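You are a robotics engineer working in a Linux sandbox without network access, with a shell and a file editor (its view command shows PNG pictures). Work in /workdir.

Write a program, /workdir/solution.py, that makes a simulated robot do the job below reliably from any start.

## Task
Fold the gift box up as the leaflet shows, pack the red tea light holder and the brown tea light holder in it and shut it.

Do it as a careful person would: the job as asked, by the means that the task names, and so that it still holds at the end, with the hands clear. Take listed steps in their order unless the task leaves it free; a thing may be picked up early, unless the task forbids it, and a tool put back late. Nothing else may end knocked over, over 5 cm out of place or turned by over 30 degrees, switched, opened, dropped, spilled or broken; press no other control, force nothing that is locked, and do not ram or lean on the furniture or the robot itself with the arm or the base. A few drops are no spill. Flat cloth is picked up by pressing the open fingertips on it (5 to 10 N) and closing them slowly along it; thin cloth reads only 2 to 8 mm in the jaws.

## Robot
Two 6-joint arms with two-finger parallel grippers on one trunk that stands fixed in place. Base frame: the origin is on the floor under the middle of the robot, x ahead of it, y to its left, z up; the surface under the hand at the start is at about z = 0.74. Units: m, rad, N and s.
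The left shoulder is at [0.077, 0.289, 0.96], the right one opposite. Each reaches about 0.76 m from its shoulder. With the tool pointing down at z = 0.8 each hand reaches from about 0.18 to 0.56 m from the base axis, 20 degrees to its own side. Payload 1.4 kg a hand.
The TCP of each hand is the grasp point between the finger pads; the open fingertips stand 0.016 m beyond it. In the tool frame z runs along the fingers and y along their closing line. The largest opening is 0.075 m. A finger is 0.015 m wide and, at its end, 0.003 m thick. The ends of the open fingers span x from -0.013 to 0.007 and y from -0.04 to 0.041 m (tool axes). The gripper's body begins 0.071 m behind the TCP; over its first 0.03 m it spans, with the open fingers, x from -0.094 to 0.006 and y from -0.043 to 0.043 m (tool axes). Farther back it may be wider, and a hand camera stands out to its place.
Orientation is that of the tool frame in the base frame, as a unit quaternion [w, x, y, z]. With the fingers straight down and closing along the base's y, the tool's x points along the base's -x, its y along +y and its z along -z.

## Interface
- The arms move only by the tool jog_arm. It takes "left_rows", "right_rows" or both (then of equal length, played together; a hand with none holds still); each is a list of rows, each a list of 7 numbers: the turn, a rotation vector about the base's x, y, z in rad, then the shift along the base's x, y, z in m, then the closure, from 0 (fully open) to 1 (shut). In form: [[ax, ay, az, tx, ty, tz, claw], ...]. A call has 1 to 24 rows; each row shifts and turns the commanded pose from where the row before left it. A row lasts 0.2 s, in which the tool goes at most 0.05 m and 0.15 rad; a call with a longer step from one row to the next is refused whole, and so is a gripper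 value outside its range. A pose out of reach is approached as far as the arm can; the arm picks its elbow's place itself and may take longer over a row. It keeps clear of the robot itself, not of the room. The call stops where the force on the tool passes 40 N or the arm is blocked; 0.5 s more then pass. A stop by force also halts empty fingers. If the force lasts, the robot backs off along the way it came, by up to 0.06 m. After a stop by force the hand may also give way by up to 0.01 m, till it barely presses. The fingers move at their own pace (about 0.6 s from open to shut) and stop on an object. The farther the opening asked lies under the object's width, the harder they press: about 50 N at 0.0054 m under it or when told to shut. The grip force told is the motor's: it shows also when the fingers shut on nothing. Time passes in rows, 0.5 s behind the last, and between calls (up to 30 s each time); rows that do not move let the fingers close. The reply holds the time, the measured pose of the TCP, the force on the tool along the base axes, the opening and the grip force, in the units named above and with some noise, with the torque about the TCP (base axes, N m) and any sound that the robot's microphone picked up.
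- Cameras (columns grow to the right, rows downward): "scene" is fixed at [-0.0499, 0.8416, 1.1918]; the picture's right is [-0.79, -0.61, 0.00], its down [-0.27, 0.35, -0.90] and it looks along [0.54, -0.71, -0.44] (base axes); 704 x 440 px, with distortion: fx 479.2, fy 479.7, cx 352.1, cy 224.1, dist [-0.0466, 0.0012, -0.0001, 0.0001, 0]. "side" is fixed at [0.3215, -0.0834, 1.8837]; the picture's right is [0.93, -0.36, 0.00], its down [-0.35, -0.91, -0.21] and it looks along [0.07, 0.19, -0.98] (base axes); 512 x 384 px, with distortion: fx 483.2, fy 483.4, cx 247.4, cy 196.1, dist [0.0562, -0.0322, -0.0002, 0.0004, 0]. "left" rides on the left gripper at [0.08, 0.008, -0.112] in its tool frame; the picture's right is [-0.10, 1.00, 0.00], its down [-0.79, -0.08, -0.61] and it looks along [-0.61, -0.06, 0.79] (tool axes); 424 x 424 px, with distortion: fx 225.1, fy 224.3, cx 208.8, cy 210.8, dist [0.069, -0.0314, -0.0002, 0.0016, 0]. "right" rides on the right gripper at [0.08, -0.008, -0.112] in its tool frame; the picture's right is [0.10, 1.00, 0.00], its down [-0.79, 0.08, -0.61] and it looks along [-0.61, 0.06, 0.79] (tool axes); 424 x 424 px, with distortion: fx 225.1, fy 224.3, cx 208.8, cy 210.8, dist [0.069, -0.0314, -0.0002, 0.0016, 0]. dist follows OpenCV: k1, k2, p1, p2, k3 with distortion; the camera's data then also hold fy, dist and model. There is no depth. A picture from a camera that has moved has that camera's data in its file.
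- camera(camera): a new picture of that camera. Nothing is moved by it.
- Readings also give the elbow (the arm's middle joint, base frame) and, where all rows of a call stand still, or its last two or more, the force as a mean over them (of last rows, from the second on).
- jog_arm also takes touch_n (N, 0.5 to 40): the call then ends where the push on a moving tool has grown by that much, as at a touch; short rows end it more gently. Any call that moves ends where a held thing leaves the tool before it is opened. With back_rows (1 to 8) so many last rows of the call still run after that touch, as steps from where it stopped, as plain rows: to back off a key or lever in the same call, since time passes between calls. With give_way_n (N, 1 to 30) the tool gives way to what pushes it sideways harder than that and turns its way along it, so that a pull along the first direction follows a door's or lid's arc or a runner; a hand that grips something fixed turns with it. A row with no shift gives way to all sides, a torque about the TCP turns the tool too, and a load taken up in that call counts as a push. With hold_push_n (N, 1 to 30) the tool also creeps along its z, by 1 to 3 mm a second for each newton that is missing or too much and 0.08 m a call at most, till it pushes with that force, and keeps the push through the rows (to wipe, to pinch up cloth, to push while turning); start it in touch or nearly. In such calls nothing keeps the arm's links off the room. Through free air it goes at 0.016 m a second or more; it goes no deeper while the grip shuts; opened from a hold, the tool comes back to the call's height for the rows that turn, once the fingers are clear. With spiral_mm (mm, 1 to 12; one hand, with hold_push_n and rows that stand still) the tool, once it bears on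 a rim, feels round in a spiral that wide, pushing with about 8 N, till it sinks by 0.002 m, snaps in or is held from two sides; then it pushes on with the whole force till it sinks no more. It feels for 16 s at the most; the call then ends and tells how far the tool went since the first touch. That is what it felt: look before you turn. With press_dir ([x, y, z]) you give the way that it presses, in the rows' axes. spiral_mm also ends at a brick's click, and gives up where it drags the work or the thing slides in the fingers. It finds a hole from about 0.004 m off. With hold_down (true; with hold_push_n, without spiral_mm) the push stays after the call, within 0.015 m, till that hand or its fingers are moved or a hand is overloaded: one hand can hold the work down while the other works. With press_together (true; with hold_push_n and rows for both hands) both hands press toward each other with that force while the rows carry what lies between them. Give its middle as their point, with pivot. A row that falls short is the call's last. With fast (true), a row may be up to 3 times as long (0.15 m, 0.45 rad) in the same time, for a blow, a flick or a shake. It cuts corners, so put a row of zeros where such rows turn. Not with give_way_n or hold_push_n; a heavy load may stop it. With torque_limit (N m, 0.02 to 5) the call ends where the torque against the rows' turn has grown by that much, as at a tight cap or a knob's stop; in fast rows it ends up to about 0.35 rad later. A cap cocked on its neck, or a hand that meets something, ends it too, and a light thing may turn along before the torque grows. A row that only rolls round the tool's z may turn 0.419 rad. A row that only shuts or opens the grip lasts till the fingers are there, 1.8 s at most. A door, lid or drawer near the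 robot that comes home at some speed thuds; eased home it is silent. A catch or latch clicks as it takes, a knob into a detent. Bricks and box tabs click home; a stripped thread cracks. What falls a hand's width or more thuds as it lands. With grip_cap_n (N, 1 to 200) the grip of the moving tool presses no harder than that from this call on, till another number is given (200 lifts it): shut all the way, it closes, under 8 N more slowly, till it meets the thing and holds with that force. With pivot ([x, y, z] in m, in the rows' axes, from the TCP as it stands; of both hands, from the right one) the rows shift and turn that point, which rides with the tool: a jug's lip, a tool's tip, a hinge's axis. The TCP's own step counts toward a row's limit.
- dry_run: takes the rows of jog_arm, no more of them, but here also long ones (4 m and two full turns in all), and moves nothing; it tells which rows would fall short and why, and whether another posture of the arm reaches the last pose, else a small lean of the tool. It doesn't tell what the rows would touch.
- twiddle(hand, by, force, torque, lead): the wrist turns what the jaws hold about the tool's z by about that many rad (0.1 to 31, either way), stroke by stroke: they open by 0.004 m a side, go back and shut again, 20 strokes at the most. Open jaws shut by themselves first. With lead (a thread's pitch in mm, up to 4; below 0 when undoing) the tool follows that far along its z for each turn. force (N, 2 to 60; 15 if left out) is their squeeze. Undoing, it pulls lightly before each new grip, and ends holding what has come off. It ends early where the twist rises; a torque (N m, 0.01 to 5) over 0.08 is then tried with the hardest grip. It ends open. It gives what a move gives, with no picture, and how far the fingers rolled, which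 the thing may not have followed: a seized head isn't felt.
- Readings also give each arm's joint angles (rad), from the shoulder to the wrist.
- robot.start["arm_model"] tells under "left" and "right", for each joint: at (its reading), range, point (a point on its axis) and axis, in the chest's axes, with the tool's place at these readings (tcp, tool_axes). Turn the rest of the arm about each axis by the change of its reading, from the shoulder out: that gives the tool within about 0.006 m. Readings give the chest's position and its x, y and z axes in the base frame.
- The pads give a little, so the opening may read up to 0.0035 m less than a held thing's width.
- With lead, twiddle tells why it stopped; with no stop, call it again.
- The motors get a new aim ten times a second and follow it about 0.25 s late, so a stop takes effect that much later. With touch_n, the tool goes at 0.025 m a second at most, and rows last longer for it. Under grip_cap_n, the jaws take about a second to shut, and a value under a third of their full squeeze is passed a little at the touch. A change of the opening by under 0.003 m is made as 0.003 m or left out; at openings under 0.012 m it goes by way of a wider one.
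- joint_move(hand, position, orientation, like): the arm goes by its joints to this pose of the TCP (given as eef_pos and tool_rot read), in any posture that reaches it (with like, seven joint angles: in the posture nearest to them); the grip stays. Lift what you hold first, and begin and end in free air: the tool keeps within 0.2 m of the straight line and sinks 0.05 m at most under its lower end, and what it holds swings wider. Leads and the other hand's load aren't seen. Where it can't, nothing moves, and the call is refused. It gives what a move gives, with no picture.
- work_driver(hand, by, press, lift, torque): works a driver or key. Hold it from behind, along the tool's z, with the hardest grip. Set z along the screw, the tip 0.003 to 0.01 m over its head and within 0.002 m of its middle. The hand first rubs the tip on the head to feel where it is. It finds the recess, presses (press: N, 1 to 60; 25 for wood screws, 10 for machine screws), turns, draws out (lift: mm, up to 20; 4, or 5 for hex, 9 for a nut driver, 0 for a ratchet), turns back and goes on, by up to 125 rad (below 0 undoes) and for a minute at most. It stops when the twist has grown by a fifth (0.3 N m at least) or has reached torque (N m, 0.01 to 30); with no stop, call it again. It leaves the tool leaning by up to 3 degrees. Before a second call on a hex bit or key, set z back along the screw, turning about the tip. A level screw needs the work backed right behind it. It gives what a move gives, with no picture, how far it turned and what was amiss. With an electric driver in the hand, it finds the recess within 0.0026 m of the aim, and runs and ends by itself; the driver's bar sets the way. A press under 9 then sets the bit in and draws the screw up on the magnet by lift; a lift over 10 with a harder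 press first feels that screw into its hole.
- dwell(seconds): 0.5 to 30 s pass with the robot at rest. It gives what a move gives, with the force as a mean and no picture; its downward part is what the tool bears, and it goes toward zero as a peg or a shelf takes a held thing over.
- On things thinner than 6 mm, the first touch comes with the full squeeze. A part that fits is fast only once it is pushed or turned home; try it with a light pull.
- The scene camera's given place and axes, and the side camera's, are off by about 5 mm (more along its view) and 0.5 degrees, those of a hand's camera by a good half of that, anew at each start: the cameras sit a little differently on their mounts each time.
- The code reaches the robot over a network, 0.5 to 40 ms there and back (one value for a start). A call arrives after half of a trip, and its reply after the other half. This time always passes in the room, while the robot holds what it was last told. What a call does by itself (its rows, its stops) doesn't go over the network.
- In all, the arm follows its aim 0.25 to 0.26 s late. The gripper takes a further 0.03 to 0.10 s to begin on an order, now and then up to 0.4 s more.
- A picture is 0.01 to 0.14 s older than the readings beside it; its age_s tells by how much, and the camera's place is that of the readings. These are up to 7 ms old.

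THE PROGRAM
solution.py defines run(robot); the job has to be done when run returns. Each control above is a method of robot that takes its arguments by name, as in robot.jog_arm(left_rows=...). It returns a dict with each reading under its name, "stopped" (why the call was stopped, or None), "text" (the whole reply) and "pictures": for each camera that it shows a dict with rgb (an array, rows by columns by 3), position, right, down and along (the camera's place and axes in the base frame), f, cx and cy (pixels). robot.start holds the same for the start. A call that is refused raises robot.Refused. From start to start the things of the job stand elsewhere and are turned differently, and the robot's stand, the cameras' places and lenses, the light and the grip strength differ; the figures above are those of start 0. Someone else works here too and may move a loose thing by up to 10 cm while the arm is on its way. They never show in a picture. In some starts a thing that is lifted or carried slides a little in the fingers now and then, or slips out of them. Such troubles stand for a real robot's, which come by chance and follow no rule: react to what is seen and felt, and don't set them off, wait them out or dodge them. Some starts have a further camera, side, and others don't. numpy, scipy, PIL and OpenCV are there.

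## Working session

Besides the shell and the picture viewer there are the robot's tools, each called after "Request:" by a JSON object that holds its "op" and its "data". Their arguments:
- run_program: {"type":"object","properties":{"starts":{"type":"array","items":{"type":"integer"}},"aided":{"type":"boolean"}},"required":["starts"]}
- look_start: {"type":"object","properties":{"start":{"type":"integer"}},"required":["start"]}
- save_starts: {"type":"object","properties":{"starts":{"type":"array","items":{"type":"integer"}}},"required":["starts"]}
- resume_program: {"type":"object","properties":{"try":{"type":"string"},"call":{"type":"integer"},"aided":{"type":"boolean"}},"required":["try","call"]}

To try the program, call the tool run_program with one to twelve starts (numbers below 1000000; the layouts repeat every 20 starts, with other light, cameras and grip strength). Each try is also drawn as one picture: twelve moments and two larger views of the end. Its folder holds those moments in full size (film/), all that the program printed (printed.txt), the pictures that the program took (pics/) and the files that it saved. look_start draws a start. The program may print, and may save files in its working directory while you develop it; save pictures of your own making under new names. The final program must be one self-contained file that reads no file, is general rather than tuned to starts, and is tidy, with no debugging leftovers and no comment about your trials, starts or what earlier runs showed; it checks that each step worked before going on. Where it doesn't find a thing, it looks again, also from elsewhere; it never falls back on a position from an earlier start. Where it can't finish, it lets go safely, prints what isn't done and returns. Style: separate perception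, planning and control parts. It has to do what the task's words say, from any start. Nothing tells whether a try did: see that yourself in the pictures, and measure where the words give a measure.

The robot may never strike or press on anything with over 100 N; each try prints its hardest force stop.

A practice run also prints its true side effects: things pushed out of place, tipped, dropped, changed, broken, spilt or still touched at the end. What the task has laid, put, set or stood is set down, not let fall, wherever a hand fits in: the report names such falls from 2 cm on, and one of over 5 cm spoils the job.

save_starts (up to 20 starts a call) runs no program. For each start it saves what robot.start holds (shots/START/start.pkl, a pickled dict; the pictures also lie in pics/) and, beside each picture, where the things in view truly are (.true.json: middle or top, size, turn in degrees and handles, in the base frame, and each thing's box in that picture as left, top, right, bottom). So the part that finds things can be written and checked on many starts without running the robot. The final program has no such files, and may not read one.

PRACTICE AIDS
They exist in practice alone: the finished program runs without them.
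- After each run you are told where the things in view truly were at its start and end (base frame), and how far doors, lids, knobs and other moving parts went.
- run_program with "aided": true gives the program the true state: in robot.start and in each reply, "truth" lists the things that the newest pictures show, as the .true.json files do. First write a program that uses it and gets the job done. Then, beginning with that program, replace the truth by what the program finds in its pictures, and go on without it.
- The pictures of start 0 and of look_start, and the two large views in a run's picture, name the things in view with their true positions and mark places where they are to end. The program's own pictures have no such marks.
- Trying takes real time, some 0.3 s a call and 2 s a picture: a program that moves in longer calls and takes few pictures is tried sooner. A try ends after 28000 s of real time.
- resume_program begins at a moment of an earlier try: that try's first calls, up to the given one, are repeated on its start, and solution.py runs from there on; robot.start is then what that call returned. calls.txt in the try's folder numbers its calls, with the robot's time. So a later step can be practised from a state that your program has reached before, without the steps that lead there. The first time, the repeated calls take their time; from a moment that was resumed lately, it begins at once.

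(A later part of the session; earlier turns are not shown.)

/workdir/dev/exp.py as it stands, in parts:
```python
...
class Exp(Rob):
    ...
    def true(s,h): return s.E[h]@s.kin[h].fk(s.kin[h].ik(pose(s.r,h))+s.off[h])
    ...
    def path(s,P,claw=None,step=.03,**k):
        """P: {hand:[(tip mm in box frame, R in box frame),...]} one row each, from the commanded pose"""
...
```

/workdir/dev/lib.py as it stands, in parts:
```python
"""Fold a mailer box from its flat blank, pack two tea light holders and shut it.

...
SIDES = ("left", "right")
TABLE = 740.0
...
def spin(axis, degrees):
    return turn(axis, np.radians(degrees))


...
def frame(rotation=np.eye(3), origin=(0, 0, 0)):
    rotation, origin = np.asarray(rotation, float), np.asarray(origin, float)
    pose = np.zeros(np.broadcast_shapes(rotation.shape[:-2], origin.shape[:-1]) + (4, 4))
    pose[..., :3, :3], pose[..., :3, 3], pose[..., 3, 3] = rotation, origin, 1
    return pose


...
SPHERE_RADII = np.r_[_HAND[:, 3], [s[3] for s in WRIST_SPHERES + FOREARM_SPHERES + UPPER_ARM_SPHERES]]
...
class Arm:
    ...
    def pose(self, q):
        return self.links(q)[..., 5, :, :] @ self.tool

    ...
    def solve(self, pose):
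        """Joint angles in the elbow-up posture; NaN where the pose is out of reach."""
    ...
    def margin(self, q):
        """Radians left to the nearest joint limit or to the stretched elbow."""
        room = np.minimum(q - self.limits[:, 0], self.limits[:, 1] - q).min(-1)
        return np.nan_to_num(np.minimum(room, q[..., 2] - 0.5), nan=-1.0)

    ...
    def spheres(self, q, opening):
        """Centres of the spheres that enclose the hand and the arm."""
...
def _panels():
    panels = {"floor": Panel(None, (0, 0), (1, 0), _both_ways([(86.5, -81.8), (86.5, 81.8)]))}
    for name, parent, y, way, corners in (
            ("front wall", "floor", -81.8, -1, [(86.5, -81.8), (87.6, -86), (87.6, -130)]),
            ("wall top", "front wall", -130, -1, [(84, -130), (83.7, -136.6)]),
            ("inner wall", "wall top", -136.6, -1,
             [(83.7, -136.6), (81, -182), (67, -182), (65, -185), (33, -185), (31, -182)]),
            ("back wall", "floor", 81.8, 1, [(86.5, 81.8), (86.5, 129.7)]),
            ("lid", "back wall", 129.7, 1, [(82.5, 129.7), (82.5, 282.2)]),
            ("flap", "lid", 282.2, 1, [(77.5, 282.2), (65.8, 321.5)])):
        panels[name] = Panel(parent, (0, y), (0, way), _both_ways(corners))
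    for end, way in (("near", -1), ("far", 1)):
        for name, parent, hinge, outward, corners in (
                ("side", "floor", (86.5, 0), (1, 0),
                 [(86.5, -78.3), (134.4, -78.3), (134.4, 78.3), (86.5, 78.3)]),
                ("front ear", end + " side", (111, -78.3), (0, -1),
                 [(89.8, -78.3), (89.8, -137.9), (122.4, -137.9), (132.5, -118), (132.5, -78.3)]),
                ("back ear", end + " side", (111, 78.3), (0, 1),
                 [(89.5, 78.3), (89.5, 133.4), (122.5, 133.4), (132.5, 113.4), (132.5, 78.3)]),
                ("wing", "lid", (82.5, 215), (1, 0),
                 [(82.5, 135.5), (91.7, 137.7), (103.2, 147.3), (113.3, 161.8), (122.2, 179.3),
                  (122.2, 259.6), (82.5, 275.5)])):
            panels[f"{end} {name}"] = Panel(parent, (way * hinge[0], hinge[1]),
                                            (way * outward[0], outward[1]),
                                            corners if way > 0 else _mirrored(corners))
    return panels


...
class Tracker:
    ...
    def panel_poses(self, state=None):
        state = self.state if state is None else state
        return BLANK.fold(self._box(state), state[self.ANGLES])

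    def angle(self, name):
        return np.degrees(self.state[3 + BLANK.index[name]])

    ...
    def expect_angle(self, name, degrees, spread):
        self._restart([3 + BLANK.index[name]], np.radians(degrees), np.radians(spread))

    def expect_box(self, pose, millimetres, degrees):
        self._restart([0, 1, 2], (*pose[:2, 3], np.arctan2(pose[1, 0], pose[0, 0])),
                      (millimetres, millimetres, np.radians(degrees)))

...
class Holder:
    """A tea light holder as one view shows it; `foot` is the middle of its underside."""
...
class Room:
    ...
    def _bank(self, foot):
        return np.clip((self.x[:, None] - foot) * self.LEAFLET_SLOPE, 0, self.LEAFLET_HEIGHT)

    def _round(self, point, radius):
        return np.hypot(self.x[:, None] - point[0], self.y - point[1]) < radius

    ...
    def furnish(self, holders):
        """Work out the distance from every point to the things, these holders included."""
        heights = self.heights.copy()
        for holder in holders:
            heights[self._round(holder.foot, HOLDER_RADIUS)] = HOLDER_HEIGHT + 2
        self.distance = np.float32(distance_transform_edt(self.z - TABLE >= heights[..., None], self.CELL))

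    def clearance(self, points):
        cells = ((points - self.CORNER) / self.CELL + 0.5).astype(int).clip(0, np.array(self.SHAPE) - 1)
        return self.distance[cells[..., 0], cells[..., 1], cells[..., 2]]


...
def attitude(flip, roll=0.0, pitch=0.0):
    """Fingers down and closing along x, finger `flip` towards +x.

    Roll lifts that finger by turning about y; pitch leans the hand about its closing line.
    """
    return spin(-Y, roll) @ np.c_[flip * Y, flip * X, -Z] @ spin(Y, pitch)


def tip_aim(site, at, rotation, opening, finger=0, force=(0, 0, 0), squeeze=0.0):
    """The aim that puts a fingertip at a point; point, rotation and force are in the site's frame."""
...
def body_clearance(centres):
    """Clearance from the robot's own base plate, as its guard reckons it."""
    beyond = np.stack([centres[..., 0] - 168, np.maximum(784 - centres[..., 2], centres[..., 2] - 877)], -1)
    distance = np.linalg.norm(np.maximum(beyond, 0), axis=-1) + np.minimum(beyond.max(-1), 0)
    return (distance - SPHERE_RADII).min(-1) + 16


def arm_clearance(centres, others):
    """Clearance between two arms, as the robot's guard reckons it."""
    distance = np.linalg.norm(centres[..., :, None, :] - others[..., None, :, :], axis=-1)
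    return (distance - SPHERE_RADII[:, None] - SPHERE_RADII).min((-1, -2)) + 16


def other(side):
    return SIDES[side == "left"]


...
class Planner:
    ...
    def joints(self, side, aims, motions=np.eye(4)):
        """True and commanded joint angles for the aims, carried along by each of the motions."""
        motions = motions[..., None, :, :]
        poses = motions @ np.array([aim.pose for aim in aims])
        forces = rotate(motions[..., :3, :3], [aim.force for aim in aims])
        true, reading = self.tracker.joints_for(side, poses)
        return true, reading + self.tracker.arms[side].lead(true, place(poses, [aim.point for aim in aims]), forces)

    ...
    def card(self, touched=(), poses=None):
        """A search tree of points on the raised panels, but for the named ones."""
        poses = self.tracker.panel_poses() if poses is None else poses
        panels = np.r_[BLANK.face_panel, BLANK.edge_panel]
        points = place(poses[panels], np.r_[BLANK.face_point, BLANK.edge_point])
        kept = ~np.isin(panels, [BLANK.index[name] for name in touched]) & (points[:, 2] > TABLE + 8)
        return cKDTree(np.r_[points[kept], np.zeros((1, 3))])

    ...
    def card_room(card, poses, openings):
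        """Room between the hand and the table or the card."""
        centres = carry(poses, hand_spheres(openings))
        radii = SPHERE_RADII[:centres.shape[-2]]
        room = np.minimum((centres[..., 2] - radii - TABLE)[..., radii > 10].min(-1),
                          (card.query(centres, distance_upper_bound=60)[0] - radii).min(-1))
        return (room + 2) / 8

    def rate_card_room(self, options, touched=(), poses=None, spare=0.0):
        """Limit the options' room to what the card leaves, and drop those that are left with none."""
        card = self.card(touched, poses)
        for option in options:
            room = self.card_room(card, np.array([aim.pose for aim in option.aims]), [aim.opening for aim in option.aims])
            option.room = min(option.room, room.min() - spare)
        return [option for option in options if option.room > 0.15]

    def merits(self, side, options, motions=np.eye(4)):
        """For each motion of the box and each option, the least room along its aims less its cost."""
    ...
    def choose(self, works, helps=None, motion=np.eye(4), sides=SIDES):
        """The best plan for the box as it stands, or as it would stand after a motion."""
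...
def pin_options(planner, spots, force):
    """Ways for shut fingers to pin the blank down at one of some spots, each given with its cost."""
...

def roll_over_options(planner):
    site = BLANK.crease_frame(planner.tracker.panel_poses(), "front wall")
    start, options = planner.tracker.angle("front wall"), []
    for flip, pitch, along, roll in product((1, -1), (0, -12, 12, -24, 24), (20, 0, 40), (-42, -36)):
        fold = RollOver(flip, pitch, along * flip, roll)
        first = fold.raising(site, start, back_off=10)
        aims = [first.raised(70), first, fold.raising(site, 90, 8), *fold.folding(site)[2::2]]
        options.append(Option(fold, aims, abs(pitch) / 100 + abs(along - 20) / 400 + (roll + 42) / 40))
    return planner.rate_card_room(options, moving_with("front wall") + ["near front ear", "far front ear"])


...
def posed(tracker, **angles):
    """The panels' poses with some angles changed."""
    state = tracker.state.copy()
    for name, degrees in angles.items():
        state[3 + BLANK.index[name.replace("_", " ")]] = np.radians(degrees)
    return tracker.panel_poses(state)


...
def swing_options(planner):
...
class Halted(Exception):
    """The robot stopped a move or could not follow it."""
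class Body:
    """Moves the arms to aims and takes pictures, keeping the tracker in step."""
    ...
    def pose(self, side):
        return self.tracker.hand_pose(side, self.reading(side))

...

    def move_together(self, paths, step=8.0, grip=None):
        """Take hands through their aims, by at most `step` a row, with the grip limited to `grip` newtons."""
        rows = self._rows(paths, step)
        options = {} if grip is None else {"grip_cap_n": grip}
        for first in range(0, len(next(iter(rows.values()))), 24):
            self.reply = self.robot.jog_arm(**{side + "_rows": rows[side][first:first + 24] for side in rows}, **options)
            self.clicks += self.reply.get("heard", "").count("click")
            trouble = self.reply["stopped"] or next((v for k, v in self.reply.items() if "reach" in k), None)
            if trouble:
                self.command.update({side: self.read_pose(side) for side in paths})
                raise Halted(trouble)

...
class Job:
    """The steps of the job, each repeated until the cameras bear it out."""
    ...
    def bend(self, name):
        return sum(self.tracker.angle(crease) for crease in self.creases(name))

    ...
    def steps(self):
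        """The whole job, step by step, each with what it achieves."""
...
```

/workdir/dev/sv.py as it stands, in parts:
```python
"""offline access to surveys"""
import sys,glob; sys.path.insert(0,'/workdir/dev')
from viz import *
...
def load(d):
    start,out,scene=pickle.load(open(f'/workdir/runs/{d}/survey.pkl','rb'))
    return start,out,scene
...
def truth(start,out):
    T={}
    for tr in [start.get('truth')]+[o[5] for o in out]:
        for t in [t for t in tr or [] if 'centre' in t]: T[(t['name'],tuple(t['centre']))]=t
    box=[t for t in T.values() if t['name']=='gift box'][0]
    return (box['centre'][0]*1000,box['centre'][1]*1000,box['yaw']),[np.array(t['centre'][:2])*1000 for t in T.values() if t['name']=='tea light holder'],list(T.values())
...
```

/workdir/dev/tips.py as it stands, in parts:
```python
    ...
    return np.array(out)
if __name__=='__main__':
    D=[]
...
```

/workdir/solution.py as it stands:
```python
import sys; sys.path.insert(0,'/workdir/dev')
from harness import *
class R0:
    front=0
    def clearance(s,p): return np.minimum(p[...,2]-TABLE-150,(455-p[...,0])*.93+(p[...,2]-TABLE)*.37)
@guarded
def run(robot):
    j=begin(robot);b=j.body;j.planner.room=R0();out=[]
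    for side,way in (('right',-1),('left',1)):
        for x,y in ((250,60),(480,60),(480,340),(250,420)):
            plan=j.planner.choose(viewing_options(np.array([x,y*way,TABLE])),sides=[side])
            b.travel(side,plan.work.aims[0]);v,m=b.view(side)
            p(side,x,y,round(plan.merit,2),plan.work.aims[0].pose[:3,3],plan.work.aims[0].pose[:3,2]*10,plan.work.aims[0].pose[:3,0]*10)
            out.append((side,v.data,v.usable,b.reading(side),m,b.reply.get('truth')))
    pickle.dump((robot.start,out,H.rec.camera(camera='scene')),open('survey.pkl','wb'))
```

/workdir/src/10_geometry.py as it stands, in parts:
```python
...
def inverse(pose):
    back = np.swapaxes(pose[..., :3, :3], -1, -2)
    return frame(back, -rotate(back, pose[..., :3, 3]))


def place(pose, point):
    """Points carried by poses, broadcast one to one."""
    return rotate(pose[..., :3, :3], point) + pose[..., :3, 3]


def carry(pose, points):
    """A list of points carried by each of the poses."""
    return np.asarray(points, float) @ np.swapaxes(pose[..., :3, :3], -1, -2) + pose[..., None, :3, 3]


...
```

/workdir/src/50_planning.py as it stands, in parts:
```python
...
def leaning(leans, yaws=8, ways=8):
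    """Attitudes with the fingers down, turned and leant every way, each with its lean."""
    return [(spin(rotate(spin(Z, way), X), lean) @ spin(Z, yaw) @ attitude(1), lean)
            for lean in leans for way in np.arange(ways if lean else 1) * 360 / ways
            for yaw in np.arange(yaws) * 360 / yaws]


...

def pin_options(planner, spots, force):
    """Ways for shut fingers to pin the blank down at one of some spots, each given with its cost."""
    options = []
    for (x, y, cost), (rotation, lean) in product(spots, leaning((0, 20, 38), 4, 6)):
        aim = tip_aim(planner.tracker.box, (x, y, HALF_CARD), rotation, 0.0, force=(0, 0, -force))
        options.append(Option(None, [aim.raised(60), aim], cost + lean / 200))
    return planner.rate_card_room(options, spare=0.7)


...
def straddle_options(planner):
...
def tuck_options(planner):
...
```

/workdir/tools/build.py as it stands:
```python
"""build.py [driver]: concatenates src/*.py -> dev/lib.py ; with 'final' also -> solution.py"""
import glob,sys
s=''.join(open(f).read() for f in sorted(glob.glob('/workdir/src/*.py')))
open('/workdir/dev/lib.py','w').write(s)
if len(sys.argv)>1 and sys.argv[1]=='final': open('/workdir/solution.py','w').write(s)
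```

```bash
cd /workdir && cat > dev/mental.py <<'E'
"""kinematic walk through the whole job on the 20 layouts (no physics)"""
import sys,glob,json,pickle,time,traceback; sys.path.insert(0,'/workdir/dev')
import lib; from lib import *
np.set_printoptions(precision=0,suppress=True,linewidth=200)
def layout(n):
    T={}
    for f in glob.glob(f'/workdir/shots/{n}/pics/*.true.json'):
        for t in json.load(open(f))['things']:
            if 'centre' in t: T[t['name'],tuple(t['centre'])]=t
    T=list(T.values());g=lambda k:[np.array(t['centre'])*1000 for t in T if t['name']==k]
    box=[t for t in T if t['name']=='gift box'][0]
    ref={'mill head':(335,-193),'maple band':(225,-193),'mill collar':(255,-288),'mill knob':(355,-288),'mill foot':(405,-408)}
    d=[g(k)[0][:2]-v for k,v in ref.items() if g(k)]
    return box,g('tea light holder'),(d[0].round() if d else None),g('gift box leaflet')
LOG=[]
class FB(Body):
    def __init__(s,robot):
        s.q=None;super().__init__(robot);s.q={k:s.arms[k].solve(Body.read_pose(s,k)) for k in SIDES};s.w=dict(s.wanted_opening);s.bad=set()
    def read_pose(s,side): return Body.read_pose(s,side) if s.q is None else s.arms[side].pose(s.q[side])
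    def reading(s,side): return s.q[side]
    def opening(s,side): return s.w[side]
    def wait(s,t): pass
    def view(s,side): return None
    def move_together(s,paths,step=8,grip=None):
        who=[f.name for f in traceback.extract_stack() if f.name not in('move','glide','settle','move_together','servo')][-1]
        for side,aims in paths.items():
            tr,cm=s.planner.joints(side,aims);arm=s.arms[side];w=np.array([a.opening for a in aims])
            if np.isnan(cm).any(): LOG.append(f'!reach:{who}');raise Halted('reach')
            o=other(side);oc=s.arms[o].solve(s.command[o])
            for tag,v in (('lim',arm.margin(cm).min()*100),('guard',body_clearance(arm.spheres(cm,w)).min()),('room',(s.planner.room.clearance(arm.spheres(tr,w))-SPHERE_RADII).min()),
                          ('arms',arm_clearance(arm.spheres(cm,w),s.arms[o].spheres(oc,s.w[o])).min())):
                if v<0 and (tag,who) not in s.bad: s.bad.add((tag,who));LOG.append(f'!{tag}{v:.0f}:{who}')
            s.q[side]=tr[-1];s.command[side]=arm.pose(cm[-1]);s.wanted_opening[side]=w[-1];s.w[side]=56 if w[-1]==40 else w[-1]
        s.clicks+=who=='roll_over'
class FJ(Job):
    def look(s,side):
        s.tracker.covariance=np.eye(36)*1e-6
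    def find_box(s): pass
    def find_holder(s,c): pass
    def spot_holder(s,*a): return True
    def stroke(s,side,name,stroke,goal,hold):
        a=Job.stroke(s,side,name,stroke,goal,hold)
        if s.bend(name)<40 and name!='front wall': s.tracker.expect_angle(name,s.tracker.angle(name)+12,1)
        if name=='front wall': s.tracker.expect_angle(name,s.tracker.angle(name)+8,1)
        if name=='wall top':
            b=s.bend(name);s.tracker.expect_angle(name,b*1.1,1);s.tracker.expect_angle('inner wall',0,1)
        s.look(side);return a
def note(*w):
    if w[0]=='plan': LOG.append(f'{w[1][0]}{w[2]:.1f}')
    if w[0]=='slide': LOG.append(f'[{w[1][0]}>{w[3][0]:.0f},{w[3][1]:.0f},{w[4]:.0f}]')
    if w[0]=='carry': LOG.append(f'<{w[1][0]}{w[2]:.1f} p{w[3].pitch} {"box" if w[4].foot[2]>741 else w[4].foot[:2]}>')
    if w[0]=='HITCH': LOG.append(f'HITCH({w[1]})')
lib.note=note;lib.both=lambda *a:0;lib.Body=FB
EXTRA=json.load(open('/workdir/dev/extra.json'))
def make(n):
    class R: start=pickle.load(open(f'/workdir/shots/{n}/start.pkl','rb'))
    j=FJ(R);box,hs,d,leaf=layout(n);e=EXTRA.get(str(n),{})
    d=np.array(e['d']) if 'd' in e else d;hs=hs+[np.r_[h,0] for h in e.get('h',[])]
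    j.tracker.expect_box(frame(spin(Z,box['yaw']),np.array(box['centre'])*1000),1,1);r=j.room;r.front=132+d[0]
    ly=leaf[0][1] if leaf else box['centre'][1]*1000+60
    foot=np.where((abs(r.y-ly)<215)|(r.y<-190+d[1]),468+d[0],610+d[0]);h=r._bank(foot)
    for x,y,rad,hh in [(335,-193,28,65),(225,-193,33,35),(255,-288,28,50),(355,-288,12,30),(405,-408,35,150)]+[(290,642+60*k,20,130) for k in range(4)]+[(195,677+60*k,18,60) for k in range(4)]+[(400,700,65,50)]:
        h=np.maximum(h,r._round(np.array([x,y])+d,rad)*hh)
    r.heights=h;j.holders={c:Holder(c,np.r_[p[:2],TABLE],1) for c,p in zip(('red','brown'),hs)};r.furnish(list(j.holders.values()));j.look(0)
    return j
def walk(n):
    LOG.clear();t=time.time()
    try:
        j=make(n);j.survey=lambda:0
        for tag,step in zip('- S S E E E E T F R W W P B H H D x x'.split(),j.steps()): LOG.append(tag+':');step()
    except Unfinished as e: LOG.append('UNFINISHED '+str(e))
    except Exception: LOG.append(traceback.format_exc()[-500:])
    return f'{n} ({time.time()-t:.0f}s) '+' '.join(LOG[1:]).replace(': ',':')
if __name__=='__main__':
    if sys.argv[1]=='list':
        for n in range(20):
            b,h,d,l=layout(n);print(n,[x[:2] for x in h],d,[x[:2] for x in l])
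    else:
        from multiprocessing import Pool
        for o in Pool(2).imap(walk,range(20) if sys.argv[1]=='all' else map(int,sys.argv[1:])): print(o,flush=True)
E
echo '{}' > dev/extra.json; python3 dev/mental.py list | sed 's/array//g'
```

```text
0 [([ 436., -120.]), ([593., -68.])] [100. -50.] []
1 [([ 224., -110.]), ([ 432., -137.])] [   0. -100.] [([527., 167.])]
2 [([250., -86.]), ([ 476., -152.])] [ 50. -50.] []
3 [([ 494., -187.]), ([ 284., -315.])] [  50. -200.] []
4 [([357., -89.]), ([ 524., -117.])] [  0. -50.] [([532., 202.])]
5 [([ 197., -238.]), ([ 354., -233.])] [   0. -200.] []
6 [([348., -36.]), ([ 361., -128.])] [100. -50.] []
7 [([193., -68.]), ([ 313., -106.])] [  0. -50.] [([526., 208.])]
8 [([288., -94.]), ([373.,   3.])] [0. 0.] [([531., 255.])]
9 [([246., -50.]), ([456., -96.])] [ 50. -50.] [([582., 202.])]
10 [([249., -44.]), ([464., -34.])] [0. 0.] [([533., 252.])]
11 [([ 292., -126.]), ([ 441., -125.])] [100. -50.] []
12 [([ 281., -300.]), ([ 558., -246.])] [  50. -200.] []
13 [([ 283., -149.]), ([ 451., -105.])] [  0. -50.] [([533., 202.])]
14 [([ 598., -157.]), ([ 385., -173.])] [ 100. -100.] []
15 [([ 296., -259.]), ([ 489., -215.])] [ 100. -200.] []
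16 [([ 388., -309.]), ([ 286., -263.])] [ 100. -200.] []
17 [([ 337., -318.]), ([ 532., -251.])] [ 100. -200.] []
18 [([ 339., -146.]), ([ 245., -201.])] [  50. -150.] [([584., 111.])]
19 [([ 383., -224.]), ([ 497., -266.])] [  50. -150.] []
```

```bash
cd /workdir && export OMP_NUM_THREADS=1 OPENBLAS_NUM_THREADS=1 && timeout 570 python3 dev/mental.py all 2>&1 | cut -c1-700
```

```text
0 (320s) S:l1.0 S:l0.9 E:r0.8 E:[l>330,98,15] r0.8 E:[l>312,98,-0] l0.9 !arms-29:travel !arms-3:take_up E:l0.9 T:[l>330,98,15] r0.9 F:[l>384,131,15] l0.9 R:[l>348,98,15] r0.6 W:l0.9 W:[l>438,98,15] l1.0 P:l0.9 B:UNFINISHED the arms have no room
1 (175s) S:l0.6 S:[l>276,164,45] l0.6 E:[l>294,131,30] r0.8 r0.8 E:l0.6 r0.8 E:[l>312,131,0] l0.9 !arms-30:travel !arms-8:take_up E:l0.9 T:[l>330,98,15] r0.9 F:[l>330,32,15] r0.9 R:r0.6 W:l0.7 W:[l>366,164,0] l1.0 P:l0.9 B:UNFINISHED the arms have no room
2 (226s) S:l1.0 S:[l>366,164,15] l1.0 E:l0.5 r0.8 E:[l>312,131,15] r0.8 E:[l>366,164,15] l0.9 E:l0.9 T:l0.9 F:l0.7 R:[l>312,131,15] r0.6 W:[l>384,131,15] l1.0 W:l0.6 !guard-6:stroke P:l0.7 B:UNFINISHED the arms have no room
3 (35s) S:r1.0 S:[l>366,65,15] l1.0 E:r0.8 E:r0.8 E:l0.7 l0.9 E:l0.9 T:r0.9 !arms-0:stroke F:r0.7 R:r0.6 W:l1.0 W:[l>402,32,15] l1.0 P:l0.9 B:UNFINISHED the arms have no room
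4 (182s) S:l0.9 S:[l>276,164,45] l0.6 E:[l>276,131,30] r0.8 E:r0.8 E:[l>312,164,0] l0.9 !arms-30:travel !arms-11:take_up E:l0.9 T:l0.1 F:l0.1 R:[l>330,131,15] r0.6 W:[l>240,197,-15] l1.0 W:[l>294,197,-15] l1.0 P:l0.7 B:UNFINISHED the arms have no room
5 (118s) S:l0.8 S:[l>276,65,45] l0.6 E:[l>294,-1,15] r0.8 E:r0.8 E:[l>330,65,-0] l0.8 E:l0.9 T:[l>330,65,15] r0.9 F:r0.7 R:r0.5 W:l0.7 W:[l>240,-67,-30] r0.9 P:l0.5 B:UNFINISHED the arms have no room
```

```bash
cd /workdir && export OMP_NUM_THREADS=1 OPENBLAS_NUM_THREADS=1 && cat > /tmp/p.py <<'E'
import sys; sys.path.insert(0,'/workdir/dev')
from mental import *
import cProfile,pstats
cProfile.run('print(walk(3))','/tmp/prof');pstats.Stats('/tmp/prof').sort_stats('cumtime').print_stats(22)
E
python3 /tmp/p.py | cut -c1-130 | tail -28
```

```text
   Ordered by: cumulative time
   List reduced from 480 to 22 due to restriction <22>

   ncalls  tottime  percall  cumtime  percall filename:lineno(function)
        1    0.000    0.000   27.818   27.818 {built-in method builtins.exec}
        1    0.000    0.000   27.818   27.818 <string>:1(<module>)
        1    0.000    0.000   27.818   27.818 /workdir/dev/mental.py:66(walk)
       13    0.000    0.000   26.914    2.070 /workdir/dev/lib.py:1783(persist)
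       14    0.008    0.001   22.234    1.588 /workdir/dev/lib.py:1823(arrange)
       84    0.060    0.001   10.866    0.129 /workdir/dev/lib.py:1007(merits)
        3    0.004    0.001   10.798    3.599 /workdir/dev/lib.py:1276(relocation)
        7    0.000    0.000    9.386    1.341 /workdir/dev/lib.py:1895(fold_up)
       23    0.001    0.000    9.385    0.408 /workdir/dev/lib.py:1899(attempt)
        4    0.000    0.000    8.421    2.105 /workdir/dev/lib.py:2197(<lambda>)
        4    0.000    0.000    8.420    2.105 /workdir/dev/lib.py:1939(fold_ear)
        5    0.000    0.000    8.420    1.684 /workdir/dev/lib.py:1944(attempt)
       60    0.018    0.000    8.122    0.135 /workdir/dev/lib.py:1023(choose)
      106    0.080    0.001    6.824    0.064 /workdir/dev/lib.py:972(room_at)
        1    0.000    0.000    5.868    5.868 /workdir/dev/lib.py:2204(<lambda>)
        1    0.000    0.000    5.868    5.868 /workdir/dev/lib.py:2033(raise_back)
     5720    0.930    0.000    5.573    0.001 /workdir/dev/lib.py:148(links)
      305    2.235    0.007    5.497    0.018 /workdir/dev/lib.py:928(arm_clearance)
     3638    0.416    0.000    5.406    0.001 /workdir/dev/lib.py:202(spheres)
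    80610    1.861    0.000    5.175    0.000 /workdir/dev/lib.py:46(turn)
     1503    0.068    0.000    4.989    0.003 /workdir/dev/lib.py:964(joints)
        2    0.000    0.000    4.857    2.429 /workdir/dev/lib.py:2202(<lambda>)
```

```bash
cd /workdir && export OMP_NUM_THREADS=1 OPENBLAS_NUM_THREADS=1 && cat > dev/land.py <<'E'
from mental import *
def setup(n,**ang):
    j=make(n);j.room.furnish([])
    for k,v in ang.items():
        for name in BLANK.names:
            if name.endswith(k.replace('_',' ')): j.tracker.expect_angle(name,v,1)
    return j
BUILT=dict(side=88,ear=85,front_wall=89,wall_top=83,inner_wall=97,wing=93,flap=63)
def at(j,x,y,yaw): return frame(spin(Z,yaw),(x,y,741.5))@inverse(j.tracker.box)
def fits(j,M):
    e=place(j.tracker.panel_poses()[BLANK.edge_panel],BLANK.edge_point)[::5];return j.room.clearance(carry(M,e)).min()>10
def show(j,f,xs=(250,280,310,340,370,400),ys=(-60,-20,20,60,100,140),yaws=(-30,-15,0,15,30)):
    for x in xs:
        print(x,' | '.join(' '.join((lambda m:'..' if m is None else '--' if m<-.95 else f'{m*10:2.0f}')(f(at(j,x,y,yaw)) if fits(j,at(j,x,y,yaw)) else None) for y in ys) for yaw in yaws))
E
cat > /tmp/p.py <<'E'
import sys; sys.path.insert(0,'/workdir/dev')
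from land import *
j=setup(3,**BUILT);P=j.planner;T=j.tracker
spots = [(x, y, abs(y + 25) / 300) for x in (-35, 0, 35) for y in (-40, -25, -10)]
W=swing_options(P);Hh=P.rate_card_room(pin_options(P, spots, 20), poses=posed(T, back_wall=90, lid=20))
print(len(W),len(Hh),max(w.room for w in W),max(w.room for w in Hh))
print('swing L');show(j,lambda M:P.merits('left',W,M).max())
print('pin R');show(j,lambda M:P.merits('right',Hh,M).max())
print('both');show(j,lambda M:P.choose(W,Hh,M,['left']).merit)
E
python3 /tmp/p.py
```

```text
Traceback (most recent call last):
  File "/tmp/p.py", line 6, in <module>
    print(len(W),len(Hh),max(w.room for w in W),max(w.room for w in Hh))
                                                ~~~^^^^^^^^^^^^^^^^^^^^
ValueError: max() iterable argument is empty
```

```bash
cd /workdir && export OMP_NUM_THREADS=1 OPENBLAS_NUM_THREADS=1 && grep -n "^.*plan\|Swing" runs/043_start15/out.txt | head -5 | cut -c1-250; cat > /tmp/p.py <<'E'
import sys; sys.path.insert(0,'/workdir/dev')
from land import *
j=setup(3,**BUILT);P=j.planner;T=j.tracker
cur=P.card();up=P.card(poses=posed(T, back_wall=90, lid=20));up2=P.card(poses=posed(T, back_wall=90, lid=14))
for y in (-55,-40,-25,-10):
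  for lean in (0,10,20,30,38):
    o=[]
    for yaw in (0,45,90,135,180,225,270,315):
        R=spin(X,lean)@spin(Z,yaw)@attitude(1)
        a=tip_aim(T.box,(0,y,1.5),R,0.)
        o.append('%3.0f/%3.0f/%3.0f'%tuple(P.card_room(c,a.pose,0.)*8-2 for c in (cur,up,up2)))
    print(y,lean,*o)
E
python3 /tmp/p.py
```

```text
1:501 left -0.1 Swing(flip=1, pitch=-12, along=30, roll=-42) [  4.  -10.    1.5] 0.2 | l [-76.5 216.   42.9] F[0 0 0] w75 | LB82 LW92 RB83 RW91 P61
-55 0  -5/ -5/ -5  -7/ -7/ -7   0/  0/  0   4/-26/ -8   9/-31/-18   4/-26/ -8   0/  0/  0  -7/ -7/ -7
-55 10  -4/ -4/ -4  -7/ -7/ -7  -7/ -7/ -7  -5/ -5/ -5   1/-10/  1  -5/ -5/ -5  -8/ -8/ -8 -10/-10/-10
-55 20  -4/ -4/ -4 -10/-10/-10  -9/ -9/ -9 -12/-12/-12  -8/ -8/ -8 -12/-12/-12 -11/-11/-11 -10/-10/-10
-55 30 -12/-12/-12 -10/-10/-10 -11/-11/-11 -12/-12/-12 -10/-10/-10 -11/-11/-11 -11/-11/-11 -10/-10/-10
-55 38 -10/-10/-10  -9/ -9/ -9 -10/-10/-10 -10/-10/-10 -10/-10/-10 -10/-10/-10 -10/-10/-10 -11/-11/-11
-40 0  -8/-19/ -9  -6/ -6/ -6  13/ -7/ 11  17/-31/-18  24/-32/-23  17/-31/-18  13/ -7/ 11  -6/ -6/ -6
-40 10  -8/ -8/ -8  -7/ -7/ -7   2/  2/  2   8/-10/ -2  15/-25/ -7   8/-10/ -2   2/  2/  2  -7/ -7/ -7
-40 20  -9/ -9/ -9  -8/ -8/ -8  -7/ -7/ -7   1/  1/  1   7/  7/  7   1/  1/  1  -7/ -7/ -7  -8/ -8/ -8
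-40 30  -9/ -9/ -9  -7/ -7/ -7 -10/-10/-10  -6/ -6/ -6  -1/ -1/ -1  -5/ -5/ -5 -10/-10/-10  -8/ -8/ -8
-40 38  -4/ -4/ -4  -9/ -9/ -9  -9/ -9/ -9 -11/-11/-11  -7/ -7/ -7  -9/ -9/ -9 -11/-11/-11  -9/ -9/ -9
-25 0   0/-10/-18   0/-11/ -0  15/-21/ -3  18/-32/-23  30/-33/-26  18/-33/-23  15/-21/ -3   0/-10/  0
-25 10  -9/-18/ -9  -9/ -9/ -9  12/  9/ 12  17/-25/ -7  30/-36/-20  17/-25/ -7  12/  9/ 12  -9/ -9/ -9
-25 20  -3/ -3/ -3  -8/ -8/ -8  -0/ -0/ -0   5/ -4/  5  20/ -7/ 11   5/ -4/  5  -0/ -0/ -0  -9/ -9/ -9
-25 30  -6/ -6/ -6  -8/ -8/ -8  -9/ -9/ -9  -7/ -7/ -7   8/  8/  8  -7/ -7/ -7  -8/ -8/ -8 -10/-10/-10
-25 38 -10/-10/-10 -11/-11/-11  -9/ -9/ -9  -9/ -9/ -9  -2/ -2/ -2 -10/-10/-10  -9/ -9/ -9 -10/-10/-10
-10 0   4/  4/ -6  11/-18/-13  15/-30/-15  18/-34/-26  28/-34/-32  18/-34/-26  15/-30/-15  11/-17/-13
-10 10  -3/ -9/-19  -0/ -8/ -5  12/ -4/  5  25/-33/-19  40/-35/-28  25/-33/-19  12/ -4/  5  -0/ -8/ -5
-10 20  -9/-10/ -9  -7/ -7/ -7   6/  6/  6  17/ -8/ -5  33/-22/ -4  17/ -8/ -5   6/  6/  6  -7/ -7/ -7
-10 30 -10/-10/-10  -8/ -8/ -8  -3/ -3/ -3   5/  2/  5  21/  9/ 17   5/  2/  5  -3/ -3/ -3  -9/ -9/ -9
-10 38  -8/ -8/ -8  -9/ -9/ -9  -9/ -9/ -9  -2/ -2/ -2  11/ 11/ 11  -2/ -2/ -2 -10/-10/-10  -8/ -8/ -8
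```

```bash
cd /workdir && export OMP_NUM_THREADS=1 OPENBLAS_NUM_THREADS=1 && python3 - <<'E'
s=open('src/50_planning.py').read()
s=s.replace("def pin_options(planner, spots, force):","def pin_options(planner, spots, force, leans=(0, 20, 38)):").replace("product(spots, leaning((0, 20, 38), 4, 6))","product(spots, leaning(leans, 4, 6))")
open('src/50_planning.py','w').write(s)
E
python3 tools/build.py; cat > /tmp/p.py <<'E'
import sys; sys.path.insert(0,'/workdir/dev')
from land import *
j=setup(3,**BUILT);P=j.planner;T=j.tracker
spots = [(x, y, abs(y + 20) / 300) for x in (-35, 0, 35) for y in (-35,-22, -10)]
W=swing_options(P);Hh=P.rate_card_room(pin_options(P, spots, 20,(0,11,22,34)), poses=posed(T, back_wall=90, lid=14))
print(len(W),len(Hh),max(w.room for w in W),max(w.room for w in Hh))
print('swing L');show(j,lambda M:P.merits('left',W,M).max())
print('pin R');show(j,lambda M:P.merits('right',Hh,M).max())
print('both');show(j,lambda M:P.choose(W,Hh,M,['left']).merit)
T.expect_angle('back wall',44,1);T.expect_angle('lid',9,1)
W,Hh=straddle_options(P),tuck_options(P)
print('straddle L');show(j,lambda M:P.merits('left',W,M).max())
print('tuck R');show(j,lambda M:P.merits('right',Hh,M).max())
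print('both');show(j,lambda M:P.choose(W,Hh,M,['left']).merit)
E
python3 /tmp/p.py
```

```text
60 35 1.0 1.0
swing L
250  9 10  9  8  2 .. | 10 10  9  8 -- .. |  9  9  1 -- -- .. |  3 -- -- -- -- -- | -- -- -- -- -- --
280  9  9  9  7 -1 .. | 10 10 10  7  1 .. | 10 10  2 -- -- .. |  3  4 -- -- -- -- | -- -- -- -- -- --
310 .. ..  9  7  3 -- | 10 10 10  5 -- .. | 10 10  1 -- -- .. |  2  3 -- -- -- .. | -- -- -- -- -- --
340 .. .. .. ..  6 .. |  9 10 10  7  0 .. |  9 10  6  1 -- .. |  4  9 -- -- -- .. | --  1 -- -- -- --
370 .. .. .. .. .. .. | .. ..  9  6  0 .. |  9 10  9  2 -- .. |  8  9 -- -- -- .. | --  1 -- -- -- --
400 .. .. .. .. .. .. | .. .. .. .. .. .. |  9  9 10  3 -- .. |  9  9  1 -- -- .. | .. .. .. .. .. ..
pin R
250 -- -- -- -- -- .. | -- -- --  3  3 .. |  0  0  0  0  0 .. |  1  1  0  0  0  1 |  9  9  9  9  9  9
280  3  3  4  4  4 .. |  4  4  5  6  7 .. |  6  6  6  6  6 .. |  9  9  9  9  9  9 |  9  9  9  9  9  9
310 .. ..  7  7  7  8 |  9  9  9  9  9 .. |  9  9  9  9  9 .. |  9  9  9  9  9 .. |  9  9  9  9  9  9
340 .. .. .. ..  9 .. |  9  9  9  9  9 .. |  9  9  9  9  9 .. |  9  9  9  9  9 .. |  9  9  9  9  9  9
370 .. .. .. .. .. .. | .. ..  9  9  9 .. |  9  9  9  9  9 .. |  9  9  9  9  9 .. |  9  9  9  9  9  7
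400 .. .. .. .. .. .. | .. .. .. .. .. .. |  9  9  9  9  9 .. |  9  9  9  9  9 .. | .. .. .. .. .. ..
both
250 -- -- -- -- -- .. | -- -- -- -- -- .. | -- -- -- -- -- .. | -- -- -- -- -- -- | -- -- -- -- -- --
280 -2 -1 -4 -- -- .. | -2 -2 -5 -- -- .. | -6 -- -- -- -- .. | -- -- -- -- -- -- | -- -- -- -- -- --
310 .. .. -- -- -- -- |  4  4 -4 -- -- .. |  3  2 -7 -- -- .. | -4 -- -- -- -- .. | -- -- -- -- -- --
340 .. .. .. .. -- .. |  4  4  1 -1 -5 .. |  4  4 -5 -- -- .. | -3 -4 -- -- -- .. | -- -5 -- -- -- --
370 .. .. .. .. .. .. | .. ..  0 -- -- .. |  4  5 -6 -- -- .. | -3 -3 -- -- -- .. | -- -5 -- -- -- --
400 .. .. .. .. .. .. | .. .. .. .. .. .. |  4  5 -0 -4 -- .. | -2  2 -9 -- -- .. | .. .. .. .. .. ..
straddle L
250 10 10 10 10 10 10 | 10 10 10 10  8 -- |  9  9  9  9  1  2 |  7  7  8  8  8  8 | -- -- -- -- -- --
280  9 10 10 10  9  9 | 10 10 10 10  9  9 |  9  9  9 10 -- -- |  8  8  8  9  9  9 | -- -- -- -- -- --
310  8  9  9  9  9  9 | 10 10 10 10 10 10 | 10 10 10 10 -- -- |  9  9  9  9  8  8 |  7  7  7  7  7  7
340  8  9  9  9  9  8 | 10 10 10 10 10 10 | 10 10 10 10  4  2 | 10 10 10  9  1  3 |  9  9  9  9  9  9
370  7  8  8  8  8  8 | 10 10 10 10  9  9 | 10 10 10 10  9  9 | 10 10 10 10  4  2 | 10 10 10 10 10 10
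400 .. .. .. .. .. .. |  9  9  9  9  9  9 | 10 10 10 10 10 10 | 10 10 10 10  3 -1 | .. .. .. .. .. ..
tuck R
250  8  8  8  8  8  8 |  8  8  8  8  9  9 |  9  9  9  9  9  9 | 10 10 10 10 10 10 | 10 10 10 10 10 10
280  8  8  8  9  9  9 |  8  9  9  9  9  9 | 10 10 10 10 10 10 | 10 10 10 10 10 10 | 10 10 10 10 10 10
310  8  8  8  9  9  9 |  9  9  9  9 10 10 | 10 10 10 10 10 10 | 10 10 10 10 10 10 |  9  9  9 10 10 10
340  9  9  9  9 10 10 | 10 10 10 10 10 10 | 10 10 10 10 10 10 | 10 10 10 10 10 10 |  9  9  9  9  9  9
370 10 10 10 10 10 10 | 10 10 10 10 10 10 | 10 10 10 10 10 10 |  9  9  9  9  9 10 |  8  8  8  8  8  8
400 .. .. .. .. .. .. | 10 10 10 10 10 10 | 10 10 10 10 10 10 |  9  9  9  9  9  9 | .. .. .. .. .. ..
both
250  8  8  8  8  8  8 |  8  8  8  8  8 -- |  9  9  9  9  1  2 |  7  7  8  8  8  8 | -- -- -- -- -- --
280  8  8  8  9  9  9 |  8  9  9  9  9  9 |  9  9  9 10 -- -- |  8  8  8  9  9  9 | -- -- -- -- -- --
310  8  8  8  9  9  9 |  9  9  9  9 10 10 | 10 10 10 10 -- -- |  9  9  9  9  8  8 |  7  7  7  7  7  7
340  8  9  9  9  9  8 | 10 10 10 10 10 10 | 10 10 10 10  4  2 | 10 10 10  9  1  3 |  9  9  9  9  9  9
370  7  8  8  8  8  8 | 10 10 10 10  9  9 | 10 10 10 10  9  9 |  9  9  9  9  4  2 |  8  8  8  8  8  8
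400 .. .. .. .. .. .. |  9  9  9  9  9  9 | 10 10 10 10 10 10 |  9  9  9  9  3 -1 | .. .. .. .. .. ..
```

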